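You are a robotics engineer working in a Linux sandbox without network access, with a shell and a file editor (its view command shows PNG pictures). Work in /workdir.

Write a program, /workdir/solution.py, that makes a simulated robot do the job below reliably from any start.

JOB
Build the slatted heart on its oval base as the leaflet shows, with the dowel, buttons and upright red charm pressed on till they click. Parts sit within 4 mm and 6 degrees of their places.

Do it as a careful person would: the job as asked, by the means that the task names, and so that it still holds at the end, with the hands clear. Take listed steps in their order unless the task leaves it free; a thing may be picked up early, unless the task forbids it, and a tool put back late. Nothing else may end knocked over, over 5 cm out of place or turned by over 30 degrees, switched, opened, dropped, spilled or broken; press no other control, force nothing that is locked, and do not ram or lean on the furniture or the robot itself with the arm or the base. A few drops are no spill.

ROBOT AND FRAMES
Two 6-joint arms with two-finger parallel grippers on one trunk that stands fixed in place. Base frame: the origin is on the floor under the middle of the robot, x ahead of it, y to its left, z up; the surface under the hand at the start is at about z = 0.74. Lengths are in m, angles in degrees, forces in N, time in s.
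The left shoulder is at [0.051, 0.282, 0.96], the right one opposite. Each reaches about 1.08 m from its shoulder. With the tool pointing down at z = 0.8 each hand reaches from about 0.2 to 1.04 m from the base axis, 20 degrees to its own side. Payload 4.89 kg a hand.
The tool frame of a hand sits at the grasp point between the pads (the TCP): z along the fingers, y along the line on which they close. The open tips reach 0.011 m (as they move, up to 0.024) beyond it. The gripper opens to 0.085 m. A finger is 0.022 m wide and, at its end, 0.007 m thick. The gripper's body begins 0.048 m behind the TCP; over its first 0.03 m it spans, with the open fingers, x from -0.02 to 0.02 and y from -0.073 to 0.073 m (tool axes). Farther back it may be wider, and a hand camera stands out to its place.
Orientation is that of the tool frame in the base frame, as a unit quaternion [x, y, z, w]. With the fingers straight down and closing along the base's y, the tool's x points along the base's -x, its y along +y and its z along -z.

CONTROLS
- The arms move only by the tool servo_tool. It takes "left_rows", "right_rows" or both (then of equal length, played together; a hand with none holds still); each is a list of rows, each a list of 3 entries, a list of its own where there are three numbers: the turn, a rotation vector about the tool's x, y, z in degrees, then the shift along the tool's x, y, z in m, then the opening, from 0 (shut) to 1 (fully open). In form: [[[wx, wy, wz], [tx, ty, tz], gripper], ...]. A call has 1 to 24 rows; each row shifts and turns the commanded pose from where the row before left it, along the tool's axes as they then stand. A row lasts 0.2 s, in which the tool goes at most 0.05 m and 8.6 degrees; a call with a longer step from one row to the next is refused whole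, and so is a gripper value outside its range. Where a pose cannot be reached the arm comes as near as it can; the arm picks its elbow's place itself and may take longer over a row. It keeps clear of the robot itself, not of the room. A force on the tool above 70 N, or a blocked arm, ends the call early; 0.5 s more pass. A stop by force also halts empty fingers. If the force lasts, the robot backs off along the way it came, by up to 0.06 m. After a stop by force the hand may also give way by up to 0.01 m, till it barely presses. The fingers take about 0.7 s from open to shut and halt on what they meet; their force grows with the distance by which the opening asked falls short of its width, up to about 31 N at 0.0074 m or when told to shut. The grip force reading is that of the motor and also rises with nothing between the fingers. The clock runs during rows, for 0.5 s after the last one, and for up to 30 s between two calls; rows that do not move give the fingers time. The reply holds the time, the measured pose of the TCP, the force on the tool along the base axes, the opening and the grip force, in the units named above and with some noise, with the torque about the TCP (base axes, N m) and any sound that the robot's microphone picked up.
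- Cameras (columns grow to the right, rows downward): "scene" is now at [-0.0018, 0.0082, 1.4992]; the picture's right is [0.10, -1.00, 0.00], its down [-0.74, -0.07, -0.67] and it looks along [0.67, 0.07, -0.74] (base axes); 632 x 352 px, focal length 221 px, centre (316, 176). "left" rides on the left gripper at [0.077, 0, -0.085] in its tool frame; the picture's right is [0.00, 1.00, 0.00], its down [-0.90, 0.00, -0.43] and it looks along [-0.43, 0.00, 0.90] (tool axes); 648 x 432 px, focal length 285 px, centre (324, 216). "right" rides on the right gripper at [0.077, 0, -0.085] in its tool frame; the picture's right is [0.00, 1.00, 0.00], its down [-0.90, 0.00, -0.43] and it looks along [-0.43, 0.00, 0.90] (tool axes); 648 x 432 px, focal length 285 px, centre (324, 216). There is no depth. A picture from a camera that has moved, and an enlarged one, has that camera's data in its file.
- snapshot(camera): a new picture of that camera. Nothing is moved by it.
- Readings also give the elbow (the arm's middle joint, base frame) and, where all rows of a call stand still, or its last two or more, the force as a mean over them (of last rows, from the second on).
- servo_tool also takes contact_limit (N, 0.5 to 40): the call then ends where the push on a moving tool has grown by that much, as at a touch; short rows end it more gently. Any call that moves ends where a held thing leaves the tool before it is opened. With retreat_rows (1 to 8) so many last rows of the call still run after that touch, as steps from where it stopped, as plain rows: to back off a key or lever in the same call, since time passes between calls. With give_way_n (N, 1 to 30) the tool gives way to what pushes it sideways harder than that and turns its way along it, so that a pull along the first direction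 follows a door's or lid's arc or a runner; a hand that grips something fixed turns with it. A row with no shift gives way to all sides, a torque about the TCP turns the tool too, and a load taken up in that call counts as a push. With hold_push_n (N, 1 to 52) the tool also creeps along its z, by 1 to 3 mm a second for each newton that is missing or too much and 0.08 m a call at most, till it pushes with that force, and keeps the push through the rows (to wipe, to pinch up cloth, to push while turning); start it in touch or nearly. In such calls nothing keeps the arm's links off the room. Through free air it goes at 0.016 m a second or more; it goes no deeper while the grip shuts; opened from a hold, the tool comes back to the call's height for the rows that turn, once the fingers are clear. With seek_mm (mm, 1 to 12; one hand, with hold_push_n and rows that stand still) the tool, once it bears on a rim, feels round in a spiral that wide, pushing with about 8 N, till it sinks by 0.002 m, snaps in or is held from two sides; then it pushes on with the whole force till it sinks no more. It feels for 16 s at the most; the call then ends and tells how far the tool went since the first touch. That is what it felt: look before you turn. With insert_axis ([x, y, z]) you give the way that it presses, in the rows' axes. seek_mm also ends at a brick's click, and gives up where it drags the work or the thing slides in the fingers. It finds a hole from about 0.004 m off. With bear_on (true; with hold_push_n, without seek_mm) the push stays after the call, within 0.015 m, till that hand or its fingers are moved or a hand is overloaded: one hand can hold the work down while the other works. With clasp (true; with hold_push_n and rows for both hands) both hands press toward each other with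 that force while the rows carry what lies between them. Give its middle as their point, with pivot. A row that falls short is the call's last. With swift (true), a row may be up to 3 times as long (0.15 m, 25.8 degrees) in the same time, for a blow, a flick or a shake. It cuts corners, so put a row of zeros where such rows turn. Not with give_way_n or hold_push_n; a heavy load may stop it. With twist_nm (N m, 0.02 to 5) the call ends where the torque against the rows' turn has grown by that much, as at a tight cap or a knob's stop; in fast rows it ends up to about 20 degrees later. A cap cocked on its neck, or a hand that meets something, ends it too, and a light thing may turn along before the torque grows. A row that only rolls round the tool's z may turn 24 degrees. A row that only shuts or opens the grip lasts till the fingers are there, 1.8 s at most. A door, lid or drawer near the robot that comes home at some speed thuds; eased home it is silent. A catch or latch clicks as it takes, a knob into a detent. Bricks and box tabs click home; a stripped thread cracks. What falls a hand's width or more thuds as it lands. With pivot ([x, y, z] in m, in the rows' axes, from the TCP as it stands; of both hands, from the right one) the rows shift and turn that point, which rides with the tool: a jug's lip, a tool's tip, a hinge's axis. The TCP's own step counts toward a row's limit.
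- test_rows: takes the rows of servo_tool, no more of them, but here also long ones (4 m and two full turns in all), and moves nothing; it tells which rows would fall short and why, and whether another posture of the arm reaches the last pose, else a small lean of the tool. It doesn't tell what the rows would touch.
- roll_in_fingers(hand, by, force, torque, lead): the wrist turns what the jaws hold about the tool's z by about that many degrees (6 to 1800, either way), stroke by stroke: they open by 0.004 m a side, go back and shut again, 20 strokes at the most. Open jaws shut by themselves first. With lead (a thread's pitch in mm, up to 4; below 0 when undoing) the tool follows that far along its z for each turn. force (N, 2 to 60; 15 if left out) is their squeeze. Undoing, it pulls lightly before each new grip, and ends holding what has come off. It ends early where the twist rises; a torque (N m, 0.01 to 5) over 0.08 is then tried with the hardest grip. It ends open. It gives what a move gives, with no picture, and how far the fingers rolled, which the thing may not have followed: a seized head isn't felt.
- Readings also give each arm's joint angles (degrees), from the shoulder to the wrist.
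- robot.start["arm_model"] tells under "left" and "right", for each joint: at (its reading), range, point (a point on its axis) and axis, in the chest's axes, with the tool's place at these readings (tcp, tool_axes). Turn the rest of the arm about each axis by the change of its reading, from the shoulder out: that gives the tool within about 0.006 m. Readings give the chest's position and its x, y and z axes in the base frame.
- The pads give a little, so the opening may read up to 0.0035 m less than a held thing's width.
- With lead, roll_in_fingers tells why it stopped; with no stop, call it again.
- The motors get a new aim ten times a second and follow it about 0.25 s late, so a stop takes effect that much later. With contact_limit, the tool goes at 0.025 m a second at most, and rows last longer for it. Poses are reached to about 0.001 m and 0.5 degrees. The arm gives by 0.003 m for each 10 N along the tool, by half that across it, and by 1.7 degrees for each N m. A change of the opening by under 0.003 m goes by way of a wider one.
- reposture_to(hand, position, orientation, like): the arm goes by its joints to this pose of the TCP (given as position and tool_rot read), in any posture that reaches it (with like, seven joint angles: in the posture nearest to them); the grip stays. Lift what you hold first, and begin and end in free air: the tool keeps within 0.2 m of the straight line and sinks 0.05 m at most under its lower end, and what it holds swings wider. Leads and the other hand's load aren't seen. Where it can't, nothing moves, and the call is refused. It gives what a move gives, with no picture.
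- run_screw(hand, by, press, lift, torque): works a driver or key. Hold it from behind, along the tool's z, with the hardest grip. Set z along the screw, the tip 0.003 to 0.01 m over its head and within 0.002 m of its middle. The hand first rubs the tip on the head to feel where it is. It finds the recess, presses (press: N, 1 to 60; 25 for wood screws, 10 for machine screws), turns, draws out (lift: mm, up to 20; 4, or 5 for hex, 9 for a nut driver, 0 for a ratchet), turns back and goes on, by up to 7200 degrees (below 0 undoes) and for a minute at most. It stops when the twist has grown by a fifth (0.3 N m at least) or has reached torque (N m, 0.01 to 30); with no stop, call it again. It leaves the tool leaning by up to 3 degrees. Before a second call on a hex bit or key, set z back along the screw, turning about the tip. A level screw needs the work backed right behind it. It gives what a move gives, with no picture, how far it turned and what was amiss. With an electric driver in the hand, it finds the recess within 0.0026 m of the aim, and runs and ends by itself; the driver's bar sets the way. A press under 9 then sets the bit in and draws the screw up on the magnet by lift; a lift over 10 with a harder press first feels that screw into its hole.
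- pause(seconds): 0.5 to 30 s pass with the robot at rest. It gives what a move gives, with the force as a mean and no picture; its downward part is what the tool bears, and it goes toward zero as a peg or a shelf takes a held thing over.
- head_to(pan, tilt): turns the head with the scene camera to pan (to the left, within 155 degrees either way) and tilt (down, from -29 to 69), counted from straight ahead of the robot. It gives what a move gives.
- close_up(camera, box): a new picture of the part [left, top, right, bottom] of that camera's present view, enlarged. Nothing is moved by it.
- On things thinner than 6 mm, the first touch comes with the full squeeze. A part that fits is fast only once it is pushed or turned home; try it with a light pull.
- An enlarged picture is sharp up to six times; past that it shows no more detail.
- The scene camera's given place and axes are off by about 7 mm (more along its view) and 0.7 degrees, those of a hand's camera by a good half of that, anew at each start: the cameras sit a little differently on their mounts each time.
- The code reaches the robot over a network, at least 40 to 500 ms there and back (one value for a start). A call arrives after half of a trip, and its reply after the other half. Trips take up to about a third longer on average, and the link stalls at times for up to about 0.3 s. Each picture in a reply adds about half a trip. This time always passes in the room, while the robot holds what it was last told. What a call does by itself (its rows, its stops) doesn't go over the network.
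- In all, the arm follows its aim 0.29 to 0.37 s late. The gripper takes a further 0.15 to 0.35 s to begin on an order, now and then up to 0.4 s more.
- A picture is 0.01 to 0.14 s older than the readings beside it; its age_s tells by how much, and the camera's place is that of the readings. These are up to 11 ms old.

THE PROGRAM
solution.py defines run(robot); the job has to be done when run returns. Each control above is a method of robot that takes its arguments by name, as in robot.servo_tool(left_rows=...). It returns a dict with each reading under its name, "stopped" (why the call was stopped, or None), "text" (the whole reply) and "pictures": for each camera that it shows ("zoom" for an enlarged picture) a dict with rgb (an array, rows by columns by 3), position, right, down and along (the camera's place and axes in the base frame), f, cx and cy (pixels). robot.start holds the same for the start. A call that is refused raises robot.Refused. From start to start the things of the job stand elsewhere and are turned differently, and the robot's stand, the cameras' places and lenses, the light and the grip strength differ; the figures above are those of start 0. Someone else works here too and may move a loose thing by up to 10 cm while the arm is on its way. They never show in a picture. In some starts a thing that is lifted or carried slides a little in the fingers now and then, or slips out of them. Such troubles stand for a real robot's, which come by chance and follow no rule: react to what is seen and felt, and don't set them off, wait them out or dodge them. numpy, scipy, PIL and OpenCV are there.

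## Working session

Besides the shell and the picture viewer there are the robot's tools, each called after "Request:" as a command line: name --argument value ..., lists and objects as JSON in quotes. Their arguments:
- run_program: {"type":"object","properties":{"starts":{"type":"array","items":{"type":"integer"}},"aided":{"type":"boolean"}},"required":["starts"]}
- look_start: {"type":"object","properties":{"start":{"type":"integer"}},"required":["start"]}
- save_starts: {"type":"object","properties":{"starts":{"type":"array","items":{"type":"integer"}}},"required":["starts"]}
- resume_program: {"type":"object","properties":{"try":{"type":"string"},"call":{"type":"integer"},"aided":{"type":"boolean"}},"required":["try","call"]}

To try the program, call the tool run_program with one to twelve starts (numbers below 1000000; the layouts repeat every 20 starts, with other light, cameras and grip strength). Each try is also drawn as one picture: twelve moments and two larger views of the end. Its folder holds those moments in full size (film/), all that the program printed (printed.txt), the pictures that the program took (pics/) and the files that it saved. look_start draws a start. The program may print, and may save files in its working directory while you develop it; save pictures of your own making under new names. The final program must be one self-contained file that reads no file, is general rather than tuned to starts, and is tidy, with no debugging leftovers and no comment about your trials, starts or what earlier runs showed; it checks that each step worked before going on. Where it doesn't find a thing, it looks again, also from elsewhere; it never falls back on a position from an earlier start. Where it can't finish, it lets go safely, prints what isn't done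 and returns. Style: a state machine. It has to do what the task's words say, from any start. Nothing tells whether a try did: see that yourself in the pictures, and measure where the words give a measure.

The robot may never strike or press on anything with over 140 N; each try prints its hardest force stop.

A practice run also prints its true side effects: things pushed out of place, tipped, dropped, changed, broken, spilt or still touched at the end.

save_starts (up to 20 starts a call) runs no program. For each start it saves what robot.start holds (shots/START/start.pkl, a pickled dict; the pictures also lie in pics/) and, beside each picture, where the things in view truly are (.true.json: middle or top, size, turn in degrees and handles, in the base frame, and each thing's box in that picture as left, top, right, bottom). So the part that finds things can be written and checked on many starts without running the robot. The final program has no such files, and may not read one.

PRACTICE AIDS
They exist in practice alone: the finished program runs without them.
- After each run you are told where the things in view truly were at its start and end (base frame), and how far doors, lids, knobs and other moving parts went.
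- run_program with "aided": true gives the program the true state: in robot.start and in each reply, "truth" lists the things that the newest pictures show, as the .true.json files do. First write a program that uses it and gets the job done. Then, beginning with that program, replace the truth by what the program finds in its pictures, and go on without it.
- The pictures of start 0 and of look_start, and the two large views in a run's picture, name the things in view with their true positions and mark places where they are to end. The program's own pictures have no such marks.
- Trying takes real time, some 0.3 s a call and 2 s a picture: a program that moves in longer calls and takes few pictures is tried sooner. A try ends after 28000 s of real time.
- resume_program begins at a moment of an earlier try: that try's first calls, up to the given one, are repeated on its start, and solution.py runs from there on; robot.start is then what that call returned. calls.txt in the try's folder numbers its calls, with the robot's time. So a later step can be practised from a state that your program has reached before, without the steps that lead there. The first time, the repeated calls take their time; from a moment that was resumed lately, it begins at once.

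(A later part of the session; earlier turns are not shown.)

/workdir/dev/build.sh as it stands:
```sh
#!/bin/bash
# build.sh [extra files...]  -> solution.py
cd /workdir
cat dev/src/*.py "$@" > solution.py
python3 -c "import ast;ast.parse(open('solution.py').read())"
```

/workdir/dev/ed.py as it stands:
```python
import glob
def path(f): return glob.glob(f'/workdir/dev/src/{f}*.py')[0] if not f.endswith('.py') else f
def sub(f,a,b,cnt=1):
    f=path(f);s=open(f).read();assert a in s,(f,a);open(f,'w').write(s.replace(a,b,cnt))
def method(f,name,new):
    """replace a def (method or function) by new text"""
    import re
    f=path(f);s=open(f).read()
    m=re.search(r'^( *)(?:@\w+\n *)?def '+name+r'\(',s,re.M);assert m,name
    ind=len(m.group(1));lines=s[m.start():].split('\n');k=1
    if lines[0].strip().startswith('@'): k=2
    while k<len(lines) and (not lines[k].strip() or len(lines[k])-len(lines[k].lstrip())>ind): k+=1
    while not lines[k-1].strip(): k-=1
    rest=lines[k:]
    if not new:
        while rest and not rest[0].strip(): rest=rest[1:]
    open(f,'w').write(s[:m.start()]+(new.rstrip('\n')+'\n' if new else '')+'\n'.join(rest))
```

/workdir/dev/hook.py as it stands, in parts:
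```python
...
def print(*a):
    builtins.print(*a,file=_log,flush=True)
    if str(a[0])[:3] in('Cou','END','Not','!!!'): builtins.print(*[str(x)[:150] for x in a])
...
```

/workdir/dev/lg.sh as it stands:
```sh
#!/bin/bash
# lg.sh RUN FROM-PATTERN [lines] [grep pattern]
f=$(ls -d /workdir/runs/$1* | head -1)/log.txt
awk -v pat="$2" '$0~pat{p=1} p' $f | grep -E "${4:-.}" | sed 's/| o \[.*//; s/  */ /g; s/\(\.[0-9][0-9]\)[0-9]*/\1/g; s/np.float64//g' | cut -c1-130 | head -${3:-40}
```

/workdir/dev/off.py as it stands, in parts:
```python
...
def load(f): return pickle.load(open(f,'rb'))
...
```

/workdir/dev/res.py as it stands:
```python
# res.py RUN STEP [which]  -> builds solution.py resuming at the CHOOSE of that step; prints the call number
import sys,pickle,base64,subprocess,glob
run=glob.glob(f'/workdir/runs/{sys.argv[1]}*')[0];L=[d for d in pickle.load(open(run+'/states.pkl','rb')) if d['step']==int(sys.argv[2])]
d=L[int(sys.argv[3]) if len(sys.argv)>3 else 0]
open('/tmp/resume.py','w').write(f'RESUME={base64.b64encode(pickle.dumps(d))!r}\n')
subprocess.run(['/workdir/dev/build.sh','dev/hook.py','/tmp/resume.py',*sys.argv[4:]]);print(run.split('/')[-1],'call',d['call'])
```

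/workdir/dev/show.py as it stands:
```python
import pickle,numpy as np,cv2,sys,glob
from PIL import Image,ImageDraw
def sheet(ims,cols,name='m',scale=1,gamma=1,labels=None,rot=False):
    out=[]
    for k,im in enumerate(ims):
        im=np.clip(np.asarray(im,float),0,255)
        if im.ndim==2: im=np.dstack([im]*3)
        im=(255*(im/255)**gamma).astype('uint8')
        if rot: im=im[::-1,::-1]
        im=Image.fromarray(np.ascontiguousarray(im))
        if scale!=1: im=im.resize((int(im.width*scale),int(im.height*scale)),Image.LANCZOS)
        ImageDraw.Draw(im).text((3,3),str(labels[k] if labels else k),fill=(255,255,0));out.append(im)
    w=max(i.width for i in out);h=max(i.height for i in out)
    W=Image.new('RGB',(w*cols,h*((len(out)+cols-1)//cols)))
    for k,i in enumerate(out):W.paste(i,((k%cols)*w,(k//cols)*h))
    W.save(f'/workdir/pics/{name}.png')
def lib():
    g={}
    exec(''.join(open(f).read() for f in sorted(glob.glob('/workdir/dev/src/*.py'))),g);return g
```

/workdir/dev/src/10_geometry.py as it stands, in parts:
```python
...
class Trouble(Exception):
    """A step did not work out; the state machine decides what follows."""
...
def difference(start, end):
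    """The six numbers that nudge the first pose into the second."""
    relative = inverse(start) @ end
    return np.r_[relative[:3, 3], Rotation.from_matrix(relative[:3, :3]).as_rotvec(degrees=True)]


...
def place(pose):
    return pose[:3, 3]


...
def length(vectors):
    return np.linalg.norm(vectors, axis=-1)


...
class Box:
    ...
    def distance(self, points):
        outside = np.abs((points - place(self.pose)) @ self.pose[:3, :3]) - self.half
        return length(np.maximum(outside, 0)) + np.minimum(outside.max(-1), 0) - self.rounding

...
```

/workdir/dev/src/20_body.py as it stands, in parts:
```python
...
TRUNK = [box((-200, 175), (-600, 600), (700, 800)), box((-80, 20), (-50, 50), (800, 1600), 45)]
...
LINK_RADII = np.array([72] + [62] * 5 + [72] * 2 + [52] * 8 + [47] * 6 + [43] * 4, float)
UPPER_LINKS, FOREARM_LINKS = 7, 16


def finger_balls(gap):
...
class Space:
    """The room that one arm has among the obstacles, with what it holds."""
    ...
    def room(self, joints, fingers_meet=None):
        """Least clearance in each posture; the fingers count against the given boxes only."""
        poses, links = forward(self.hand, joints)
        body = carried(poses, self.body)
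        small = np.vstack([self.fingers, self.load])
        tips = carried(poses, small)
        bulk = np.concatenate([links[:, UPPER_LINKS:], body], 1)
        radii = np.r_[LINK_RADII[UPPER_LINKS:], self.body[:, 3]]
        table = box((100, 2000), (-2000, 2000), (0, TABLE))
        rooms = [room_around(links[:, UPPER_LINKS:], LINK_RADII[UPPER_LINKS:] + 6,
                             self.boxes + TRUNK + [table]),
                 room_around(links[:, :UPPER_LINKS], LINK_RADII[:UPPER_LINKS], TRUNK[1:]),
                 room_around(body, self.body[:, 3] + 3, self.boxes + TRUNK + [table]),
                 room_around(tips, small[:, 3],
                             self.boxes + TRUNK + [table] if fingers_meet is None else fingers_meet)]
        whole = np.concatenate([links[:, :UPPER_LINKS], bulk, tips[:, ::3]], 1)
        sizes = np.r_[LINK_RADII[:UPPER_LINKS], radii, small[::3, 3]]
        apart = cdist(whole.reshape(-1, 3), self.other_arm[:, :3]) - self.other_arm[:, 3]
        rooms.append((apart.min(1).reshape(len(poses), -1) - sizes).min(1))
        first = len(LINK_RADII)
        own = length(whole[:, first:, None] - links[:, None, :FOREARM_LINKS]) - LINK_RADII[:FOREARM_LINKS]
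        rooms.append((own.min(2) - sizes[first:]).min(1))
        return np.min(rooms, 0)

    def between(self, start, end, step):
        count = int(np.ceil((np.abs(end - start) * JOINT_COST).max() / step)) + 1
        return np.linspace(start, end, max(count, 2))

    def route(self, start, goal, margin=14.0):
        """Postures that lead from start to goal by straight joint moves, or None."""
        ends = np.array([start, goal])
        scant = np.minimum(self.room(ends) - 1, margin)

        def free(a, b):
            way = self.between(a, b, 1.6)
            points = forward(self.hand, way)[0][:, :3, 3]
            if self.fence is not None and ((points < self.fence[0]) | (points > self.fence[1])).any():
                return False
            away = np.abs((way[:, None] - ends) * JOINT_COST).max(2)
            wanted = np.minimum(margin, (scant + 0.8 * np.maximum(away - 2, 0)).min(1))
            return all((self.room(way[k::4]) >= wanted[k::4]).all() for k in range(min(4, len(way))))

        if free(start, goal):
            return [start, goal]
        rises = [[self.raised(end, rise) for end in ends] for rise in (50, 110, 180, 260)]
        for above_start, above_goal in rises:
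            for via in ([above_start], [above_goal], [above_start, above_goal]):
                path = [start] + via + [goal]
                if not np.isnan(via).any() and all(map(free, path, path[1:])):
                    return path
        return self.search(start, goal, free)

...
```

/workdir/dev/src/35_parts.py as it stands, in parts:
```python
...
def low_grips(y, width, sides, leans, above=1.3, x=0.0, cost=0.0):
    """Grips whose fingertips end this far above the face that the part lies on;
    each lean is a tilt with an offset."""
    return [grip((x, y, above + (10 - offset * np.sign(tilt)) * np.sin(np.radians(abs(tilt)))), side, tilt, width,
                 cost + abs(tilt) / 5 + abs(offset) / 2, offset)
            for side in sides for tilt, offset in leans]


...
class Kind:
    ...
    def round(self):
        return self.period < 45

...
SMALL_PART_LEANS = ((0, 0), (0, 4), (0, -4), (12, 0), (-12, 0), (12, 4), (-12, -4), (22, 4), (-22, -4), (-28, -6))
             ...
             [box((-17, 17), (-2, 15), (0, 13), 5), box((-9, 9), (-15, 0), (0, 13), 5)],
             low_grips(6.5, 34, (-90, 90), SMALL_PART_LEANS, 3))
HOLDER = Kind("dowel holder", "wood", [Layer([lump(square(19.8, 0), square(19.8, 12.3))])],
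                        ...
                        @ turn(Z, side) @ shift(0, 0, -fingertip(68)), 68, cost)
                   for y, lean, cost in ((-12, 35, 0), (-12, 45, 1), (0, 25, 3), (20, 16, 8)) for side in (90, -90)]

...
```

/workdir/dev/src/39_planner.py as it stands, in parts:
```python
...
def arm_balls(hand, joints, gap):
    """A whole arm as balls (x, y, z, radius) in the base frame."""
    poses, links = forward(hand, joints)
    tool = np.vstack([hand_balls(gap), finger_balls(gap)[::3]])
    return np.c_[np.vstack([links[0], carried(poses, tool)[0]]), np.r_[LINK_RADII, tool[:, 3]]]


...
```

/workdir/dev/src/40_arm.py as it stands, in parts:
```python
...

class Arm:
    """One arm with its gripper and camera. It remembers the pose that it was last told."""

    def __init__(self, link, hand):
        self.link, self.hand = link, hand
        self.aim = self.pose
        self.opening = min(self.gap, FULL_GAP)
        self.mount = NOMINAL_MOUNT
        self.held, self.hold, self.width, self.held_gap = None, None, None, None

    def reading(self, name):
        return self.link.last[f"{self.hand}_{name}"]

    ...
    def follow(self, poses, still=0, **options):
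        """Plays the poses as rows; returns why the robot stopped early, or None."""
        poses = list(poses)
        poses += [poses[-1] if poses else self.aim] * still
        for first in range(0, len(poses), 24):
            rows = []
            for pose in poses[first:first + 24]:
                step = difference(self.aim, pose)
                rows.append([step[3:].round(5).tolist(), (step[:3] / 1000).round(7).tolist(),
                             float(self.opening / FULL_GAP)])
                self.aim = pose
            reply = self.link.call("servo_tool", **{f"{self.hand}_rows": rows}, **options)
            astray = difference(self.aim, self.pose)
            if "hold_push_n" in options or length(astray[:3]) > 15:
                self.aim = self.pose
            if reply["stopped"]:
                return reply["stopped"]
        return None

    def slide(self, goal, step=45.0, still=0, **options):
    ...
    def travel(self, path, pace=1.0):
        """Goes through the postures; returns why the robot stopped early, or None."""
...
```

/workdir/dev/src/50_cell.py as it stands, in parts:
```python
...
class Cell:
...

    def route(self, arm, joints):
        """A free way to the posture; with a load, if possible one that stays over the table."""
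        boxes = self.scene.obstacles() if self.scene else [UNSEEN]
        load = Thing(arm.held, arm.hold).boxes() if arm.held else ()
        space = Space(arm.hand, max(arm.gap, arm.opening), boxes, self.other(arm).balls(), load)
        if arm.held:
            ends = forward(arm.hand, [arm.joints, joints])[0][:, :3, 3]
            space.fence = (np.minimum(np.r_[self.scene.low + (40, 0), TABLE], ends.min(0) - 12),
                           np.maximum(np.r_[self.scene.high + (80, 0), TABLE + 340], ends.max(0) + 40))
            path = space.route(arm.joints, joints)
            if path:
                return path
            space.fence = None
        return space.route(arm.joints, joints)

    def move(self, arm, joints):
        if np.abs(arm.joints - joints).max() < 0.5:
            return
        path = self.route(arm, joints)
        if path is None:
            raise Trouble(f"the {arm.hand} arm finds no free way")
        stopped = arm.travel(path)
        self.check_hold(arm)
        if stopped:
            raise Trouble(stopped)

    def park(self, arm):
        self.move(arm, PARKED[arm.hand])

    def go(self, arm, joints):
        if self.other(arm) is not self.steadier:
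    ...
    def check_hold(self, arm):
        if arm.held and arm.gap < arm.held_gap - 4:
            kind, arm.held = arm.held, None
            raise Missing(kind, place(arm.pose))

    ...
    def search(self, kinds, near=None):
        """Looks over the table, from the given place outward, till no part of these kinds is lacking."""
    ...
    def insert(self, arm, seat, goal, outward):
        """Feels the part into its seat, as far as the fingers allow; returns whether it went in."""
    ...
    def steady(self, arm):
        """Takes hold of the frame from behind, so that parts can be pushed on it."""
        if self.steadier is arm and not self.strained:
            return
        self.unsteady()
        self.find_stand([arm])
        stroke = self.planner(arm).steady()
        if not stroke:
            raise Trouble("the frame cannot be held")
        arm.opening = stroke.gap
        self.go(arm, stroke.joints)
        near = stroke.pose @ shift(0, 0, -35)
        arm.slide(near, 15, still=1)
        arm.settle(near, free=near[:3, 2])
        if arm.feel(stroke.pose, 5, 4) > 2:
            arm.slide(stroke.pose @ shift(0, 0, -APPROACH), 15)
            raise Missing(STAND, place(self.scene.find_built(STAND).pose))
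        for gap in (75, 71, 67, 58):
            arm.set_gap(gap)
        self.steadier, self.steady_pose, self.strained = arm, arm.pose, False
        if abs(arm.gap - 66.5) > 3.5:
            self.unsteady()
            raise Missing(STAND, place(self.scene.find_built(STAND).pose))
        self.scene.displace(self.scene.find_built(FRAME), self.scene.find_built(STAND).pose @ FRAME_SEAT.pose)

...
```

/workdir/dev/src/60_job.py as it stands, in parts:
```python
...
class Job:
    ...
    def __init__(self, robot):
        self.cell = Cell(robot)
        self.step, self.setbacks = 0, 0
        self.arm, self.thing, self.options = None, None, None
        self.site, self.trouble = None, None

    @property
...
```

Request:
resume_program --try "035_start9" --call 510

```text
start 9: the program ran to its end; ended at 954 s after 221 calls; force stops 0; side effects: sh frame is still touched; picture: runs/038_start9/film.png
truly, at the start (base frame, m): oval base middle [0.723, 0.022, 0.749], turned 78.0 degrees; large bead middle [0.614, -0.239, 0.757], turned -67.0 degrees; large bead middle [0.68, -0.337, 0.757], turned -100.0 degrees; large bead middle [0.548, -0.106, 0.752], turned -9.0 degrees; batten frame middle [0.525, 0.056, 0.756], turned -104.0 degrees; white slat middle [0.714, 0.296, 0.756], turned -95.0 degrees; blue slat middle [0.579, 0.309, 0.756], turned -95.0 degrees; purple slat middle [0.639, 0.303, 0.76], turned -95.0 degrees; black slat middle [0.509, 0.315, 0.756], turned -95.0 degrees; square dowel middle [0.75, -0.39, 0.844], turned -90.0 degrees; wooden button middle [0.722, -0.212, 0.752], turned -34.0 degrees; wooden button middle [0.764, -0.14, 0.747], turned 175.0 degrees; wooden button middle [0.633, -0.121, 0.747], turned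 -104.0 degrees; wooden button middle [0.852, -0.248, 0.747], turned -121.0 degrees; wooden button middle [0.529, -0.195, 0.752], turned 135.0 degrees; wooden button middle [0.69, -0.412, 0.752], turned 164.0 degrees
truly, at the end (base frame, m): oval base middle [0.559, 0.059, 0.749], turned 90.0 degrees; large bead middle [0.559, 0.058, 0.823], turned -88.0 degrees; large bead middle [0.559, 0.059, 0.8], turned -16.0 degrees; batten frame middle [0.552, 0.059, 0.953], turned -90.0 degrees; white slat middle [0.546, 0.059, 0.874], turned -90.0 degrees; blue slat middle [0.547, 0.058, 0.926], turned -90.0 degrees; purple slat middle [0.543, 0.06, 0.965], turned -90.0 degrees; black slat middle [0.546, 0.06, 1.016], turned -90.0 degrees; square dowel middle [0.559, 0.059, 0.844], turned 0.0 degrees; wooden button middle [0.722, -0.212, 0.752], turned -34.0 degrees; wooden button middle [0.537, 0.087, 1.009], turned -90.0 degrees; wooden button middle [0.764, -0.14, 0.747], turned 175.0 degrees; wooden button middle [0.537, 0.032, 0.966], turned -90.0 degrees; wooden button middle [0.852, -0.248, 0.747], turned -121.0 degrees; wooden button middle [0.537, 0.086, 0.965], turned 90.0 degrees; wooden button middle [0.537, 0.086, 0.926], turned 90.0 degrees
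```

```bash
cd /workdir; cat > /tmp/t.py <<'E'
exec(open('/workdir/dev/off.py').read())
import re,collections
jl,out=load('/workdir/runs/038_start9/probe.pkl')
L=arm_balls('left',jl,68)
C=collections.Counter()
def cats(j):
    R=arm_balls('right',j,85)
    D=cdist(R[:,:3],L[:,:3])-R[:,3:]-L[:,3]
    n=len(LINK_RADII)
    own=cdist(R[n:,:3],R[:16,:3])-R[n:,3:]-R[:16,3]
    own2=cdist(R[19:n,:3],R[:7,:3])-R[19:n,3:]-R[:7,3]
    tr=min((b.distance(R[7:,:3])-R[7:,3]).min() for b in TRUNK)
    return np.array([D[:n,:n].min(),D[n:,:n].min(),D[:n,n:].min(),D[n:,n:].min(),own.min(),own2.min(),tr])
for J,t in out:
    m=re.search(r'\(row (\d+): ([^;]*);',t)
    if m:
        k=int(m.group(1));C[m.group(2)]+=1
        if 'meet' in m.group(2) : print(m.group(2)[-14:],k,cats(J[k-1]).round(),cats(J[k]).round())
    else:
        C[t[:40]]+=1
        print('   ok',np.min([cats(j) for j in J],0).round())
print(C)
E
python3 /tmp/t.py > /tmp/o.txt; tail -1 /tmp/o.txt; grep -v ' ok' /tmp/o.txt | sort | sed 's/\.//g; s/  */ /g' | awk 'NR%3==0' | head -70; grep ' ok' /tmp/o.txt | sed 's/\.//g; s/  */ /g' | head -30
```

```text
Counter({'every row is in reach': 93, "the arm would meet the robot's body": 87, 'the arm would meet the other arm': 40})
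 the other arm 11 [ -9 83 159 86 -5 229 146] [-23 70 156 94 -8 231 149]
 the other arm 11 [ 54 22 61 82 82 222 216] [ 49 -4 57 93 87 224 220]
 the other arm 12 [-13 13 216 193 26 211 122] [-23 -5 220 209 25 212 118]
 the other arm 13 [ -9 94 134 52 8 255 165] [-18 80 130 50 7 260 165]
 the other arm 13 [-13 5 130 132 38 207 157] [-21 -13 127 143 40 207 156]
 the other arm 14 [ 30 3 50 68 -11 189 189] [ 24 -3 44 80 -13 188 190]
 the other arm 16 [ -7 108 190 210 69 261 102] [-14 103 192 223 71 266 100]
 the other arm 16 [-17 31 228 180 13 222 116] [-24 19 231 188 14 223 115]
 the other arm 17 [ 99 14 10 11 12 184 231] [ 86 2 6 16 12 183 235]
 the other arm 18 [106 34 10 -39 -11 232 195] [ 95 27 2 -46 -12 233 207]
 the other arm 21 [128 134 2 12 64 256 196] [122 137 -4 14 66 258 205]
 the other arm 22 [ 66 -3 41 15 64 234 230] [ 56 -15 38 23 66 235 232]
 the other arm 8 [ -8 54 180 111 26 214 141] [-20 34 180 126 25 215 137]
e robot's body 10 [107 238 271 248 27 237 -11] [113 244 280 266 27 233 -33]
e robot's body 11 [103 181 271 167 -14 222 -3] [104 182 279 177 -16 223 -6]
e robot's body 11 [162 236 205 104 5 194 -19] [160 241 206 110 2 193 -22]
e robot's body 12 [144 139 328 241 5 172 -21] [146 138 340 257 4 167 -34]
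e robot's body 13 [ 83 79 372 304 -13 234 -83] [ 85 75 387 323 -16 230 -84]
e robot's body 13 [171 354 227 221 21 178 -16] [173 372 241 240 21 168 -19]
e robot's body 15 [ 64 164 292 215 -11 254 -4] [ 62 160 300 227 -13 252 -6]
e robot's body 15 [157 264 196 138 -13 194 -19] [155 270 199 142 -15 193 -20]
e robot's body 16 [150 158 222 204 -3 181 91] [154 158 229 216 -5 179 88]
e robot's body 17 [173 114 118 17 -2 193 97] [173 113 115 23 -4 193 102]
e robot's body 17 [192 249 318 274 84 126 -9] [192 249 328 286 87 118 -23]
e robot's body 18 [170 304 213 169 78 146 -18] [172 311 218 176 80 141 -21]
e robot's body 19 [ 82 -17 342 298 31 187 -71] [ 90 -20 351 312 32 185 -83]
e robot's body 21 [148 150 53 11 -1 271 133] [148 149 50 14 -3 270 140]
e robot's body 21 [192 282 226 186 -1 154 9] [194 293 234 199 -2 149 8]
e robot's body 22 [148 233 323 315 66 150 -6] [155 240 330 328 67 143 -20]
e robot's body 23 [153 233 208 163 66 201 -19] [151 235 210 169 67 201 -20]
e robot's body 3 [121 208 205 103 29 203 -3] [131 218 217 121 29 201 -22]
e robot's body 4 [100 191 224 135 27 216 2] [102 190 238 154 26 219 -7]
e robot's body 4 [128 228 206 104 30 211 -10] [138 240 216 120 28 213 -24]
e robot's body 4 [143 239 211 113 38 209 -10] [156 253 217 135 40 210 -24]
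e robot's body 5 [117 209 206 104 31 205 -13] [122 213 213 113 30 205 -26]
e robot's body 5 [130 226 202 107 28 202 -18] [139 234 209 120 27 200 -25]
e robot's body 5 [139 230 214 106 23 203 -14] [148 240 222 115 22 202 -26]
e robot's body 6 [108 183 231 135 34 205 -5] [110 181 241 147 35 205 -12]
e robot's body 6 [150 246 205 124 44 209 -13] [158 256 209 138 46 210 -20]
e robot's body 7 [149 291 203 159 34 211 -17] [146 310 211 174 33 211 -18]
e robot's body 7 [162 297 207 163 20 245 -11] [158 318 216 181 19 240 -16]
e robot's body 8 [159 247 198 107 13 207 -16] [156 258 199 118 11 207 -19]
 ok [107 191 184 80 30 181 20]
 ok [107 67 102 11 3 185 36]
 ok [107 184 129 44 30 156 31]
 ok [107 191 184 80 -2 61 36]
 ok [107 191 184 79 6 207 -13]
 ok [107 82 18 -15 26 201 36]
 ok [107 183 122 49 -3 186 28]
 ok [ 83 58 72 15 -10 207 36]
 ok [ 9 135 146 59 -16 207 36]
 ok [107 191 184 80 -14 53 14]
 ok [107 191 113 70 30 207 35]
 ok [ 23 90 184 80 25 207 3]
 ok [103 41 184 80 30 128 -42]
 ok [107 191 164 76 30 207 -0]
 ok [107 191 178 73 30 206 0]
 ok [107 160 79 29 30 185 34]
 ok [100 127 173 69 24 186 36]
 ok [ 99 44 184 80 30 150 -47]
 ok [107 191 173 74 30 207 11]
 ok [ 85 121 184 80 13 207 -33]
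 ok [ 88 128 184 80 -9 207 29]
 ok [102 191 180 80 30 207 -15]
 ok [ -1 30 184 80 8 207 36]
 ok [107 191 125 56 30 174 26]
 ok [107 144 173 62 -5 169 32]
 ok [107 191 172 64 26 174 11]
 ok [107 191 184 78 30 128 26]
 ok [ 9 86 152 75 -2 195 36]
 ok [107 191 182 79 30 207 5]
 ok [ 75 184 147 55 18 207 31]
```

```bash
cd /workdir; cat > /tmp/t.py <<'E'
exec(open('/workdir/dev/off.py').read())
import re,collections
jl,out=load('/workdir/runs/038_start9/probe.pkl')
L=arm_balls('left',jl,68)
A=[];B=[]
for J,t in out:
    m=re.search(r'\(row (\d+): ([^;]*);',t)
    if m and 'other' in m.group(2):
        k=int(m.group(1));r=[]
        for j in (J[k-1],J[k]):
            R=arm_balls('right',j,85);D=cdist(R[:,:3],L[:,:3])-R[:,3:]-L[:,3]
            r.append((round(D.min()),*map(int,np.unravel_index(D.argmin(),D.shape))))
        A.append(r)
    elif m:
        k=int(m.group(1));sp=Space('right',85,[],L);B.append((sp.room(J[k-1:k+1],[]).round(),J[k].round()))
for r in sorted(A,key=lambda r:-r[1][0])[:14]: print(r)
for r in sorted(B,key=lambda r:-r[0][1])[:8]: print(r)
E
python3 /tmp/t.py
```

```text
[(35, 22, 6), (28, 101, 19)]
[(30, 32, 6), (26, 32, 6)]
[(32, 32, 6), (24, 32, 6)]
[(24, 94, 19), (15, 99, 19)]
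[(21, 22, 1), (14, 22, 0)]
[(14, 37, 32), (12, 66, 13)]
[(30, 78, 6), (9, 79, 6)]
[(19, 25, 1), (5, 25, 1)]
[(10, 16, 89), (2, 84, 20)]
[(11, 25, 4), (-2, 25, 4)]
[(3, 66, 12), (-3, 67, 12)]
[(2, 25, 84), (-4, 24, 89)]
[(22, 34, 12), (-4, 91, 14)]
[(9, 22, 5), (-4, 22, 5)]
(array([-1., -2.]), array([ 35.,  47., 135., 234., 159.,  58.]))
(array([-1., -3.]), array([ 48.,  60.,  83., 171., 162.,  52.]))
(array([-3., -3.]), array([ 41.,  33., 132., 235., 161.,  79.]))
(array([-1., -3.]), array([ 41.,  29., 123., 240., 157.,  48.]))
(array([-2., -4.]), array([ 44.,  49., 107., 237., 158.,  32.]))
(array([-3., -5.]), array([ 59.,  34.,  92., 249., 155.,   2.]))
(array([-3., -5.]), array([ 53.,  16., 117., 244., 157.,  49.]))
(array([-10., -11.]), array([ 64.,  47., 128., 210., 153.,   9.]))
```

```bash
cd /workdir; grep -n "Could" runs/035_start20/log.txt; dev/lg.sh 035_start20 "== fetch step 5" 60
```

```text
110:Could not pick the next part up: the base with its dowel is not where it was.
116:Could not pick the next part up: the base with its dowel is not where it was.
122:Could not pick the next part up: the base with its dowel is not where it was.
128:Could not pick the next part up: the base with its dowel is not where it was.
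134:Could not pick the next part up: the base with its dowel is not where it was.
140:Could not pick the next part up: the base with its dowel is not where it was.
146:Could not pick the next part up: the base with its dowel is not where it was.
258:Could not pick the next part up: the button is not where it was.
299:Could not put it in its place: servo_tool was refused: row 1 steps farther than a row can; nothing moved.
== fetch step 5 #206 t376.3 cpu21
 fit39 #210 locate s0.80 d [-0.15 -0.33 -0. -0. 0. -0.57] at [609.2 92.6 740. ]
 #217 t399.4 r n9 p [616. 93.2 990.6] F [-0.7, 0.3, -0.2] g 0.08 
Could not pick the next part up: the base with its dowel is not where it was.
== recover step 5 #224 t410.2 cpu21
== choose step 5 #227 t418.6 cpu22
== fetch step 5 #227 t418.6 cpu22
 fit40 #231 locate s0.82 d [-0.45 -0.36 -0. 0. 0. 0.04] at [608.9 93.1 740. ]
 #238 t443.0 r n9 p [615.8 92.4 990.4] F [-0.7, 0.7, -0.7] g 0.08 
Could not pick the next part up: the base with its dowel is not where it was.
== recover step 5 #245 t453.6 cpu23
== choose step 5 #248 t462.1 cpu23
== fetch step 5 #248 t462.1 cpu24
 fit41 #252 locate s0.84 d [ 0.39 0.21 -0. -0. 0. 0.11] at [609.1 92.7 740. ]
 #256 t482.3 r n9 p [615.5 92.8 990.9] F [0.9, -0.1, 0.9] g 0.08 
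Could not pick the next part up: the base with its dowel is not where it was.
== recover step 5 #263 t493.3 cpu25
== choose step 5 #266 t501.7 cpu25
== fetch step 5 #266 t501.7 cpu26
 fit42 #270 locate s0.85 d [-0.39 -0.2 -0. -0. 0. -0.04] at [608.9 93.1 740. ]
 #273 t520.9 r n9 p [615.5 93.6 989.5] F [-1.0, 0.3, 0.0] g 0.08 
Could not pick the next part up: the base with its dowel is not where it was.
== recover step 5 #280 t531.8 cpu26
== choose step 5 #283 t540.3 cpu27
== fetch step 5 #283 t540.3 cpu28
 fit43 #287 locate s0.83 d [ 0.09 0.02 -0. -0. 0. 0.01] at [608.9 93. 740. ]
 #294 t565.1 r n9 p [616.5 93.5 990.4] F [-0.1, 0.7, 0.1] g 0.08 
Could not pick the next part up: the base with its dowel is not where it was.
== recover step 5 #301 t575.2 cpu28
== choose step 5 #304 t583.6 cpu29
== fetch step 5 #304 t583.6 cpu29
 fit44 #308 locate s0.84 d [ 0.23 0.18 -0. -0. 0. 0.05] at [609.1 92.8 740. ]
 #313 t605.3 r n9 p [616.2 93.1 990.3] F [-0.2, 0.0, -0.7] g 0.08 
Could not pick the next part up: the base with its dowel is not where it was.
== recover step 5 #320 t615.2 cpu30
== choose step 5 #323 t623.7 cpu30
== fetch step 5 #323 t623.7 cpu31
 fit45 #327 locate s0.88 d [ 0.1 0.07 -0. 0. 0. 0.08] at [609.1 92.7 740. ]
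 #333 t647.0 r n9 p [615.5 92.8 990.8] F [-0.8, -0.4, -0.8] g 0.08 
Could not pick the next part up: the base with its dowel is not where it was.
== recover step 5 #340 t657.8 cpu32
== choose step 5 #343 t666.2 cpu32
== fetch step 5 #343 t666.2 cpu33
 fit46 #347 locate s0.83 d [-0.47 -0.12 -0. -0. 0. -0.12] at [609. 93.1 740. ]
 #350 t685.3 r n9 p [615.8 93.5 990.9] F [0.8, -0.6, -0.1] g 0.08 
 fit47 #356 locate s0.98 d [ 1.66 0.82 0. -0. -0. 1.08] at [784.6 331.5 753. ]
 #360 t703.9 l n12 p [765.9 328.6 770.1] F [0.1, 0.8, 0.3] g 0.07 
== mount step 5 #363 t708.6 cpu34
 fit48 #368 measure_hold s0.87 d [-0.17 -0.36 -0. 0.03 -0. 0.08] at [542.5 92.7 875.4]
 fit49 #369 measure_host s0.83 d [ 0.01 -0.4 -1.36 0.68 0.56 0.4 ] at [619.1 93. 953.6]
 fit50 #370 measure_host s0.88 d [ 0.01 -0.09 -0. -0. -0. 0. ] at [619.1 93. 953.5]
 #376 t739.3 l n15 p [577.8 88.1 873.7] F [0.0, 0.5, -0.1] g 0.06 
left 7.44
== push step 5 #379 t744.0 cpu37
 #383 t751.5 l n9 p [569.2 95.4 892.1] F [-3.0, -0.8, 0.5] g 0.0 
== check step 5 #386 t757.3 cpu37
 fit51 #387 misfit s0.85 d [-0.39 -0.86 1.73 -0.06 0.02 -0.21] at [600.2 92.9 892. ]
misfit ((1.96), (0.22)) False
The white slat is in place.
== choose step 6 #387 t757.3 cpu37
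```

```bash
cd /workdir; cat > /tmp/dbg.py <<'E'
_sg=Arm.set_gap
def sg(self,g):
    _sg(self,g);print('!!! gap',g,self.gap,self.reading('grip_force'),place(self.pose),self.force)
    if g==58:
        self.follow([],still=3);print('!!! then',self.gap,self.reading('grip_force'))
        self.link.robot.snapshot(camera=self.hand);self.link.robot.snapshot(camera='scene')
        raise SystemExit
Arm.set_gap=sg
E
python3 dev/res.py 035_start20 5 0 /tmp/dbg.py
```

```text
035_start20 call 206
```

Request:
resume_program --try "035_start20" --call 206

```text
start 20: the program ran to its end; ended at 404 s after 14 calls; force stops 0; side effects: sh frame is still touched; picture: runs/039_start20/film.png
truly, at the start (base frame, m): oval base middle [0.709, 0.045, 0.749], turned 173.0 degrees; large bead middle [0.658, -0.363, 0.757], turned -70.0 degrees; large bead middle [0.863, -0.278, 0.752], turned 15.0 degrees; large bead middle [0.517, -0.05, 0.752], turned 122.0 degrees; batten frame middle [0.715, -0.169, 0.761], turned 73.0 degrees; white slat middle [0.766, 0.333, 0.756], turned -95.0 degrees; blue slat middle [0.631, 0.345, 0.756], turned -95.0 degrees; purple slat middle [0.692, 0.339, 0.76], turned -95.0 degrees; black slat middle [0.561, 0.351, 0.756], turned -95.0 degrees; square dowel middle [0.8, -0.34, 0.844], turned -90.0 degrees; wooden button middle [0.864, -0.043, 0.747], turned 93.0 degrees; wooden button middle [0.56, -0.322, 0.752], turned -54.0 degrees; wooden button middle [0.948, -0.344, 0.747], turned -29.0 degrees; wooden button middle [0.826, -0.219, 0.752], turned -159.0 degrees; wooden button middle [0.589, -0.014, 0.747], turned -173.0 degrees; wooden button middle [0.605, -0.143, 0.752], turned 151.0 degrees
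truly, at the end (base frame, m): oval base middle [0.61, 0.092, 0.749], turned 90.0 degrees; large bead middle [0.61, 0.092, 0.8], turned 111.0 degrees; large bead middle [0.61, 0.092, 0.823], turned 103.0 degrees; large bead middle [0.61, 0.092, 0.777], turned 123.0 degrees; batten frame middle [0.602, 0.093, 0.953], turned -90.0 degrees; white slat middle [0.766, 0.333, 0.756], turned -95.0 degrees; blue slat middle [0.631, 0.345, 0.756], turned -95.0 degrees; purple slat middle [0.692, 0.339, 0.76], turned -95.0 degrees; black slat middle [0.561, 0.351, 0.756], turned -95.0 degrees; square dowel middle [0.61, 0.092, 0.844], turned -90.0 degrees; wooden button middle [0.864, -0.043, 0.747], turned 93.0 degrees; wooden button middle [0.948, -0.344, 0.747], turned -29.0 degrees; wooden button middle [0.826, -0.219, 0.752], turned -159.0 degrees; wooden button middle [0.64, -0.224, 0.752], turned 174.0 degrees; wooden button middle [0.605, -0.143, 0.752], turned 151.0 degrees; red heart charm middle [0.726, -0.313, 0.751], turned -41.0 degrees
!!! gap 75 75.2 0.1 [616.4  92.9 990.1] [-0.05 -0.05  0.13]
!!! gap 71 71.7 1.0 [616.5  92.9 990.2] [-0.11 -0.25  0.21]
!!! gap 67 71.0 17.0 [616.5  92.8 990.5] [ 0.25 -0.06  0.3 ]
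!!! gap 58 71.0 30.4 [616.5  92.8 990.6] [0.09 0.2  0.54]
!!! then 71.0 29.9
```

```bash
cd /workdir; cat > /tmp/e.py <<'E'
import sys;sys.path.insert(0,'/workdir/dev')
from ed import *
sub('20','''UPPER_LINKS, FOREARM_LINKS = 7, 16
''','''UPPER_LINKS, FOREARM_LINKS = 7, 16
LINK_MARGINS = np.array([14] * 6 + [28] + [14] * 19, float)
''')
sub('20','''        apart = cdist(whole.reshape(-1, 3), self.other_arm[:, :3]) - self.other_arm[:, 3]
        rooms.append((apart.min(1).reshape(len(poses), -1) - sizes).min(1))
        first = len(LINK_RADII)
''','''        first = len(LINK_RADII)
        apart = cdist(whole.reshape(-1, 3), self.other_arm[:, :3]) - self.other_arm[:, 3]
        apart[:, :first] -= LINK_MARGINS
        apart = apart.min(1).reshape(len(poses), -1) - sizes
        apart[:, :first] -= LINK_MARGINS
        rooms.append(apart.min(1))
''')
sub('35','(20, 16, 8)','(33, 16, 8)')
sub('35','''             low_grips(6.5, 34, (-90, 90), SMALL_PART_LEANS, 3))''','''             low_grips(0.2, 29.7, (0, 180), SMALL_PART_LEANS, 3) + low_grips(6.5, 34, (-90, 90), SMALL_PART_LEANS, 3, cost=8))''')
sub('40','''            astray = difference(self.aim, self.pose)
            if "hold_push_n" in options or length(astray[:3]) > 15:
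                self.aim = self.pose
            if reply["stopped"]:
                return reply["stopped"]
''','''            astray = difference(self.aim, self.pose)
            fell_short = length(astray[:3]) > 15 or length(astray[3:]) > 6
            if fell_short or "hold_push_n" in options:
                self.aim = self.pose
            if reply["stopped"] or fell_short:
                return reply["stopped"] or FELL_SHORT
''')
sub('40','''class Arm:
''','''FELL_SHORT = "the arm fell short of its aim"


class Arm:
''')
sub('50','''    def route(self, arm, joints):''','''    def route(self, arm, joints, margin):''')
sub('50','''space.route(arm.joints, joints)''','''space.route(arm.joints, joints, margin)''',2)
sub('20','margin=14.0','margin')
method('50','move','''    def move(self, arm, joints):
        """Takes the arm to a posture; where it stalls, it tries again with a wider berth."""
        for margin in (14, 28, 38):
            if np.abs(arm.joints - joints).max() < 0.5:
                return
            path = self.route(arm, joints, margin) or self.route(arm, joints, 6)
            if path is None:
                raise Trouble(f"the {arm.hand} arm finds no free way")
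            stopped = arm.travel(path)
            self.check_hold(arm)
            if stopped != FELL_SHORT:
                break
        if stopped:
            raise Trouble(stopped)
''')
sub('50','abs(arm.gap - 66.5) > 3.5','abs(arm.gap - 67.5) > 4.5')
sub('60','''        self.site, self.trouble = None, None
''','''        self.site, self.trouble, self.clicked = None, None, False
''')
E
python3 /tmp/e.py; python3 dev/res.py 035_start9 14 0
```

```text
035_start9 call 510
```

Request:
resume_program --try "035_start9" --call 510

```text
start 9: the program ran to its end; ended at 1310 s after 179 calls; force stops 0; side effects: none; picture: runs/040_start9/film.png
truly, at the start (base frame, m): oval base middle [0.723, 0.022, 0.749], turned 78.0 degrees; large bead middle [0.614, -0.239, 0.757], turned -67.0 degrees; large bead middle [0.68, -0.337, 0.757], turned -100.0 degrees; large bead middle [0.548, -0.106, 0.752], turned -9.0 degrees; batten frame middle [0.525, 0.056, 0.756], turned -104.0 degrees; white slat middle [0.714, 0.296, 0.756], turned -95.0 degrees; blue slat middle [0.579, 0.309, 0.756], turned -95.0 degrees; purple slat middle [0.639, 0.303, 0.76], turned -95.0 degrees; black slat middle [0.509, 0.315, 0.756], turned -95.0 degrees; square dowel middle [0.75, -0.39, 0.844], turned -90.0 degrees; wooden button middle [0.722, -0.212, 0.752], turned -34.0 degrees; wooden button middle [0.764, -0.14, 0.747], turned 175.0 degrees; wooden button middle [0.633, -0.121, 0.747], turned -104.0 degrees; wooden button middle [0.852, -0.248, 0.747], turned -121.0 degrees; wooden button middle [0.529, -0.195, 0.752], turned 135.0 degrees; wooden button middle [0.69, -0.412, 0.752], turned 164.0 degrees
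truly, at the end (base frame, m): oval base middle [0.566, 0.06, 0.749], turned 89.0 degrees; large bead middle [0.567, 0.06, 0.777], turned -61.0 degrees; large bead middle [0.567, 0.06, 0.823], turned -88.0 degrees; large bead middle [0.566, 0.061, 0.8], turned -17.0 degrees; batten frame middle [0.559, 0.06, 0.953], turned -90.0 degrees; white slat middle [0.555, 0.061, 0.873], turned -90.0 degrees; blue slat middle [0.554, 0.06, 0.926], turned -90.0 degrees; purple slat middle [0.549, 0.061, 0.965], turned -90.0 degrees; black slat middle [0.552, 0.061, 1.016], turned -90.0 degrees; square dowel middle [0.566, 0.06, 0.844], turned 0.0 degrees; wooden button middle [0.544, 0.033, 0.926], turned 93.0 degrees; wooden button middle [0.542, 0.087, 1.009], turned -90.0 degrees; wooden button middle [0.545, 0.033, 0.892], turned -90.0 degrees; wooden button middle [0.543, 0.033, 0.965], turned -89.0 degrees; wooden button middle [0.545, 0.087, 0.892], turned 91.0 degrees; wooden button middle [0.543, 0.087, 0.965], turned 89.0 degrees
Could not pick the next part up: the button is not where it was.
Could not pick the next part up: the button is not where it was.
Could not pick the next part up: the button is not where it was.
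Could not pick the next part up: the button is not where it was.
Could not pick the next part up: the button is not where it was.
Could not pick the next part up: the button is not where it was.
END step 18 calls 689 t 1310.0
```

```bash
cd /workdir; dev/lg.sh 040 "== choose step 14" 170
```

```text
== choose step 14 #510 t936.3 cpu1
== fetch step 14 #510 t936.3 cpu6
 fit1 #513 locate s0.95 d [-0.02 0.34 0. 0. 0. -0. ] at [ 722.3 -211.8 745. ]
 #519 t959.4 r n7 p [ 725.1 -214.1 773.3] F [0.0, 1.0, -0.1] g 0.02 
== mount step 14 #522 t963.5 cpu8
 fit2 #525 measure_hold s0.94 d [-0.31 -0.11 -0.02 -0.01 0.29 0. ] at [485.8 31.4 927.3]
 fit3 #526 measure_host s0.73 d [ 0.19 -0.02 -0.63 -0.12 0.29 0.17] at [567.7 58.7 952.1]
 fit4 #527 measure_host s0.58 d [-0.43 0.41 0. 0. -0. 0. ] at [567.7 59.1 952.5]
 #532 t981.0 r n14 p [510.2 32.2 929.6] F [-1.8, -0.4, -0.1] g 0.01 STOP row 14 
stopped 5.06
 #533 t984.8 r n3 p [520.8 32.8 930.5] F [-2.3, 0.3, -0.2] g 0.01 snap STOP row 3 ( it sank and bears again, or is held from two s
left -5.52
== check step 14 #536 t988.8 cpu9
 fit5 #537 misfit s1.00 d [ 0.13 0.14 -4.01 0.19 -0.03 -0. ] at [547.3 31.7 926.8]
misfit ((4.01), (0.19)) True
The button is in place.
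== choose step 15 #537 t988.8 cpu9
== fetch step 15 #537 t988.8 cpu14
 fit6 #544 locate s0.95 d [-1.07 2.75 -0. -0. 0. -0.32] at [561.9 59. 740. ]
 #548 t1017.8 l n9 p [573.6 60. 956.3] F [-0.5, 0.3, -0.4] g 0.08 
 fit7 #554 locate s0.93 d [ 0.48 1.8 0. -0. 0. -0. ] at [ 851.9 -247.8 740. ]
 #561 t1038.1 r n7 p [ 852.6 -248.7 767.4] F [-0.4, -1.2, -0.2] g 0.02 
== mount step 15 #564 t1042.4 cpu15
 fit8 #569 measure_hold s0.98 d [-0.35 -0.01 -0.01 0. 0.09 -0. ] at [491.4 87.6 891.3]
 fit9 #570 measure_host s0.71 d [-0.01 -1.23 1.58 0.87 1.52 -0.06] at [569.3 60.1 952.7]
 fit10 #571 measure_host s0.88 d [-0.19 1.29 -0. -0. 0. -0. ] at [569.3 60.3 954. ]
 #577 t1073.5 r n13 p [514.2 87.6 892.6] F [-1.3, 0.1, -0.2] g 0.01 STOP row 13 
stopped 4.48
 #578 t1078.9 r n3 p [525.3 87. 892.1] F [-1.9, 0.3, 0.0] g 0.01 snap STOP row 3 ( it sank and bears again, or is held from two si
left -6.59
== check step 15 #581 t1082.8 cpu21
 fit11 #582 misfit s0.93 d [-0.94 -0.23 -4.69 -0.01 -0.15 0. ] at [550.6 87.7 893. ]
misfit ((4.78), (0.14)) True
The button is in place.
== choose step 16 #582 t1082.8 cpu21
== fetch step 16 #582 t1082.8 cpu25
 fit12 #591 locate s0.90 d [-1.2 3.97 -0. 0. 0. -0.41] at [565.9 60.1 740. ]
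 #595 t1116.4 l n9 p [577.9 60.3 955.7] F [-0.7, -0.6, -1.0] g 0.08 
 fit13 #601 locate s0.40 d [ 1.71 1.6 -0. 0. -0. 0. ] at [ 766.2 -141.6 740. ]
Could not pick the next part up: the button is not where it was.
== recover step 16 #601 t1127.2 cpu27
== choose step 16 #603 t1131.2 cpu27
== fetch step 16 #603 t1131.2 cpu31
 fit14 #605 locate s0.42 d [ 1.78 -1.51 -0. 0. -0. 0. ] at [ 766. -141.6 740. ]
Could not pick the next part up: the button is not where it was.
== recover step 16 #605 t1139.0 cpu31
== choose step 16 #607 t1142.9 cpu31
== fetch step 16 #607 t1142.9 cpu35
 fit15 #609 locate s0.46 d [ 1.72 -1.51 -0. 0. -0. 0. ] at [ 766. -141.4 740. ]
Could not pick the next part up: the button is not where it was.
== recover step 16 #609 t1150.3 cpu35
== choose step 16 #611 t1154.1 cpu35
== fetch step 16 #611 t1154.1 cpu39
 fit16 #613 locate s0.37 d [ 1.9 -1.54 -0. 0. -0. 0. ] at [ 766.1 -141.5 740. ]
Could not pick the next part up: the button is not where it was.
== recover step 16 #613 t1162.5 cpu40
== choose step 16 #615 t1166.3 cpu40
== fetch step 16 #615 t1166.3 cpu44
 fit17 #617 locate s0.40 d [ 2.03 -1.47 -0. 0. -0. 0. ] at [ 766.1 -141.4 740. ]
Could not pick the next part up: the button is not where it was.
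== recover step 16 #617 t1174.2 cpu44
== choose step 16 #619 t1177.9 cpu44
== fetch step 16 #619 t1177.9 cpu48
 fit18 #621 locate s0.34 d [ 1.7 -1.59 -0. 0. -0. 0. ] at [ 766.1 -141.4 740. ]
Could not pick the next part up: the button is not where it was.
== recover step 16 #621 t1185.7 cpu48
== choose step 16 #623 t1189.5 cpu48
== fetch step 16 #623 t1189.5 cpu52
 fit19 #625 locate s0.97 d [-0.16 0.4 0. -0. 0. 0. ] at [ 764. -139.6 740. ]
 #632 t1207.0 r n7 p [ 764.5 -139.7 766.1] F [0.8, 1.1, -0.4] g 0.02 
== mount step 16 #635 t1210.9 cpu52
 fit20 #639 measure_hold s0.98 d [-0.2 0.02 -0.01 -0.01 0.08 0.01] at [495.5 34.5 892.9]
 fit21 #640 measure_host s0.74 d [ 0.65 -1.24 -0.25 0.93 0.62 -0.17] at [575.1 60.5 952.7]
 fit22 #641 measure_host s0.86 d [ 0.03 0.84 0. 0. 0. -0. ] at [575.1 60.4 953.6]
 #647 t1234.7 r n13 p [524.1 33.5 893.2] F [-1.6, -0.7, -3.4] g 0.01 
left 1.66
 #649 t1238.2 r n5 p [526.4 33.4 892.4] F [-2.7, 1.6, -3.0] g 0.01 snap 
== check step 16 #652 t1242.0 cpu55
 fit23 #653 misfit s0.92 d [ 0.15 0.43 1.26 -0. 0.01 -0. ] at [550.6 33.4 893.3]
misfit ((1.33), (0.01)) True
The button is in place.
== choose step 17 #653 t1242.0 cpu55
== fetch step 17 #653 t1242.0 cpu56
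 fit24 #657 locate s0.99 d [-0.55 0.25 0. 0. 0. -6.18] at [ 595.1 -397.8 745. ]
 fit25 #657 locate s0.99 d [-0.6 0.11 0. 0. 0. 7.8 ] at [ 595.1 -397.8 745. ]
 fit26 #657 locate s0.54 d [ 1.46 1.93 -0. 0. -0. -7.01] at [ 597.4 -398.6 745. ]
 #664 t1264.9 r n12 p [ 596.2 -398.7 771.7] F [-0.1, 0.3, 0.0] g 0.04 
== mount step 17 #667 t1268.9 cpu57
 fit27 #670 measure_hold s0.98 d [-0.37 0.47 -0. -0.01 -0.16 0. ] at [495.6 -11.7 966.7]
 fit28 #671 measure_host s0.76 d [-0.04 -0.58 0.69 0.16 0.36 -0.19] at [556.2 60.7 965.2]
 fit29 #672 measure_host s0.84 d [-0.32 -0.24 0. -0. -0. 0. ] at [556.2 61. 965. ]
 #676 t1285.6 r n14 p [520.6 -10.2 963.8] F [0.4, -1.3, -0.4] g 0.03 
left 3.02
 #679 t1290.9 r n5 p [524.6 -10.2 964. ] F [-3.1, 0.6, 0.1] g 0.03 snap 
== check step 17 #682 t1294.8 cpu59
 fit30 #683 misfit s0.89 d [-0.43 -0.01 0.75 0.13 0.05 0.45] at [549.2 -8.5 964.8]
misfit ((0.86), (0.47)) True
The charm is in place.
== choose step 18 #683 t1294.8 cpu59
== finish step 18 #683 t1294.8 cpu59
END step 18 calls 689 t 1310.0
```

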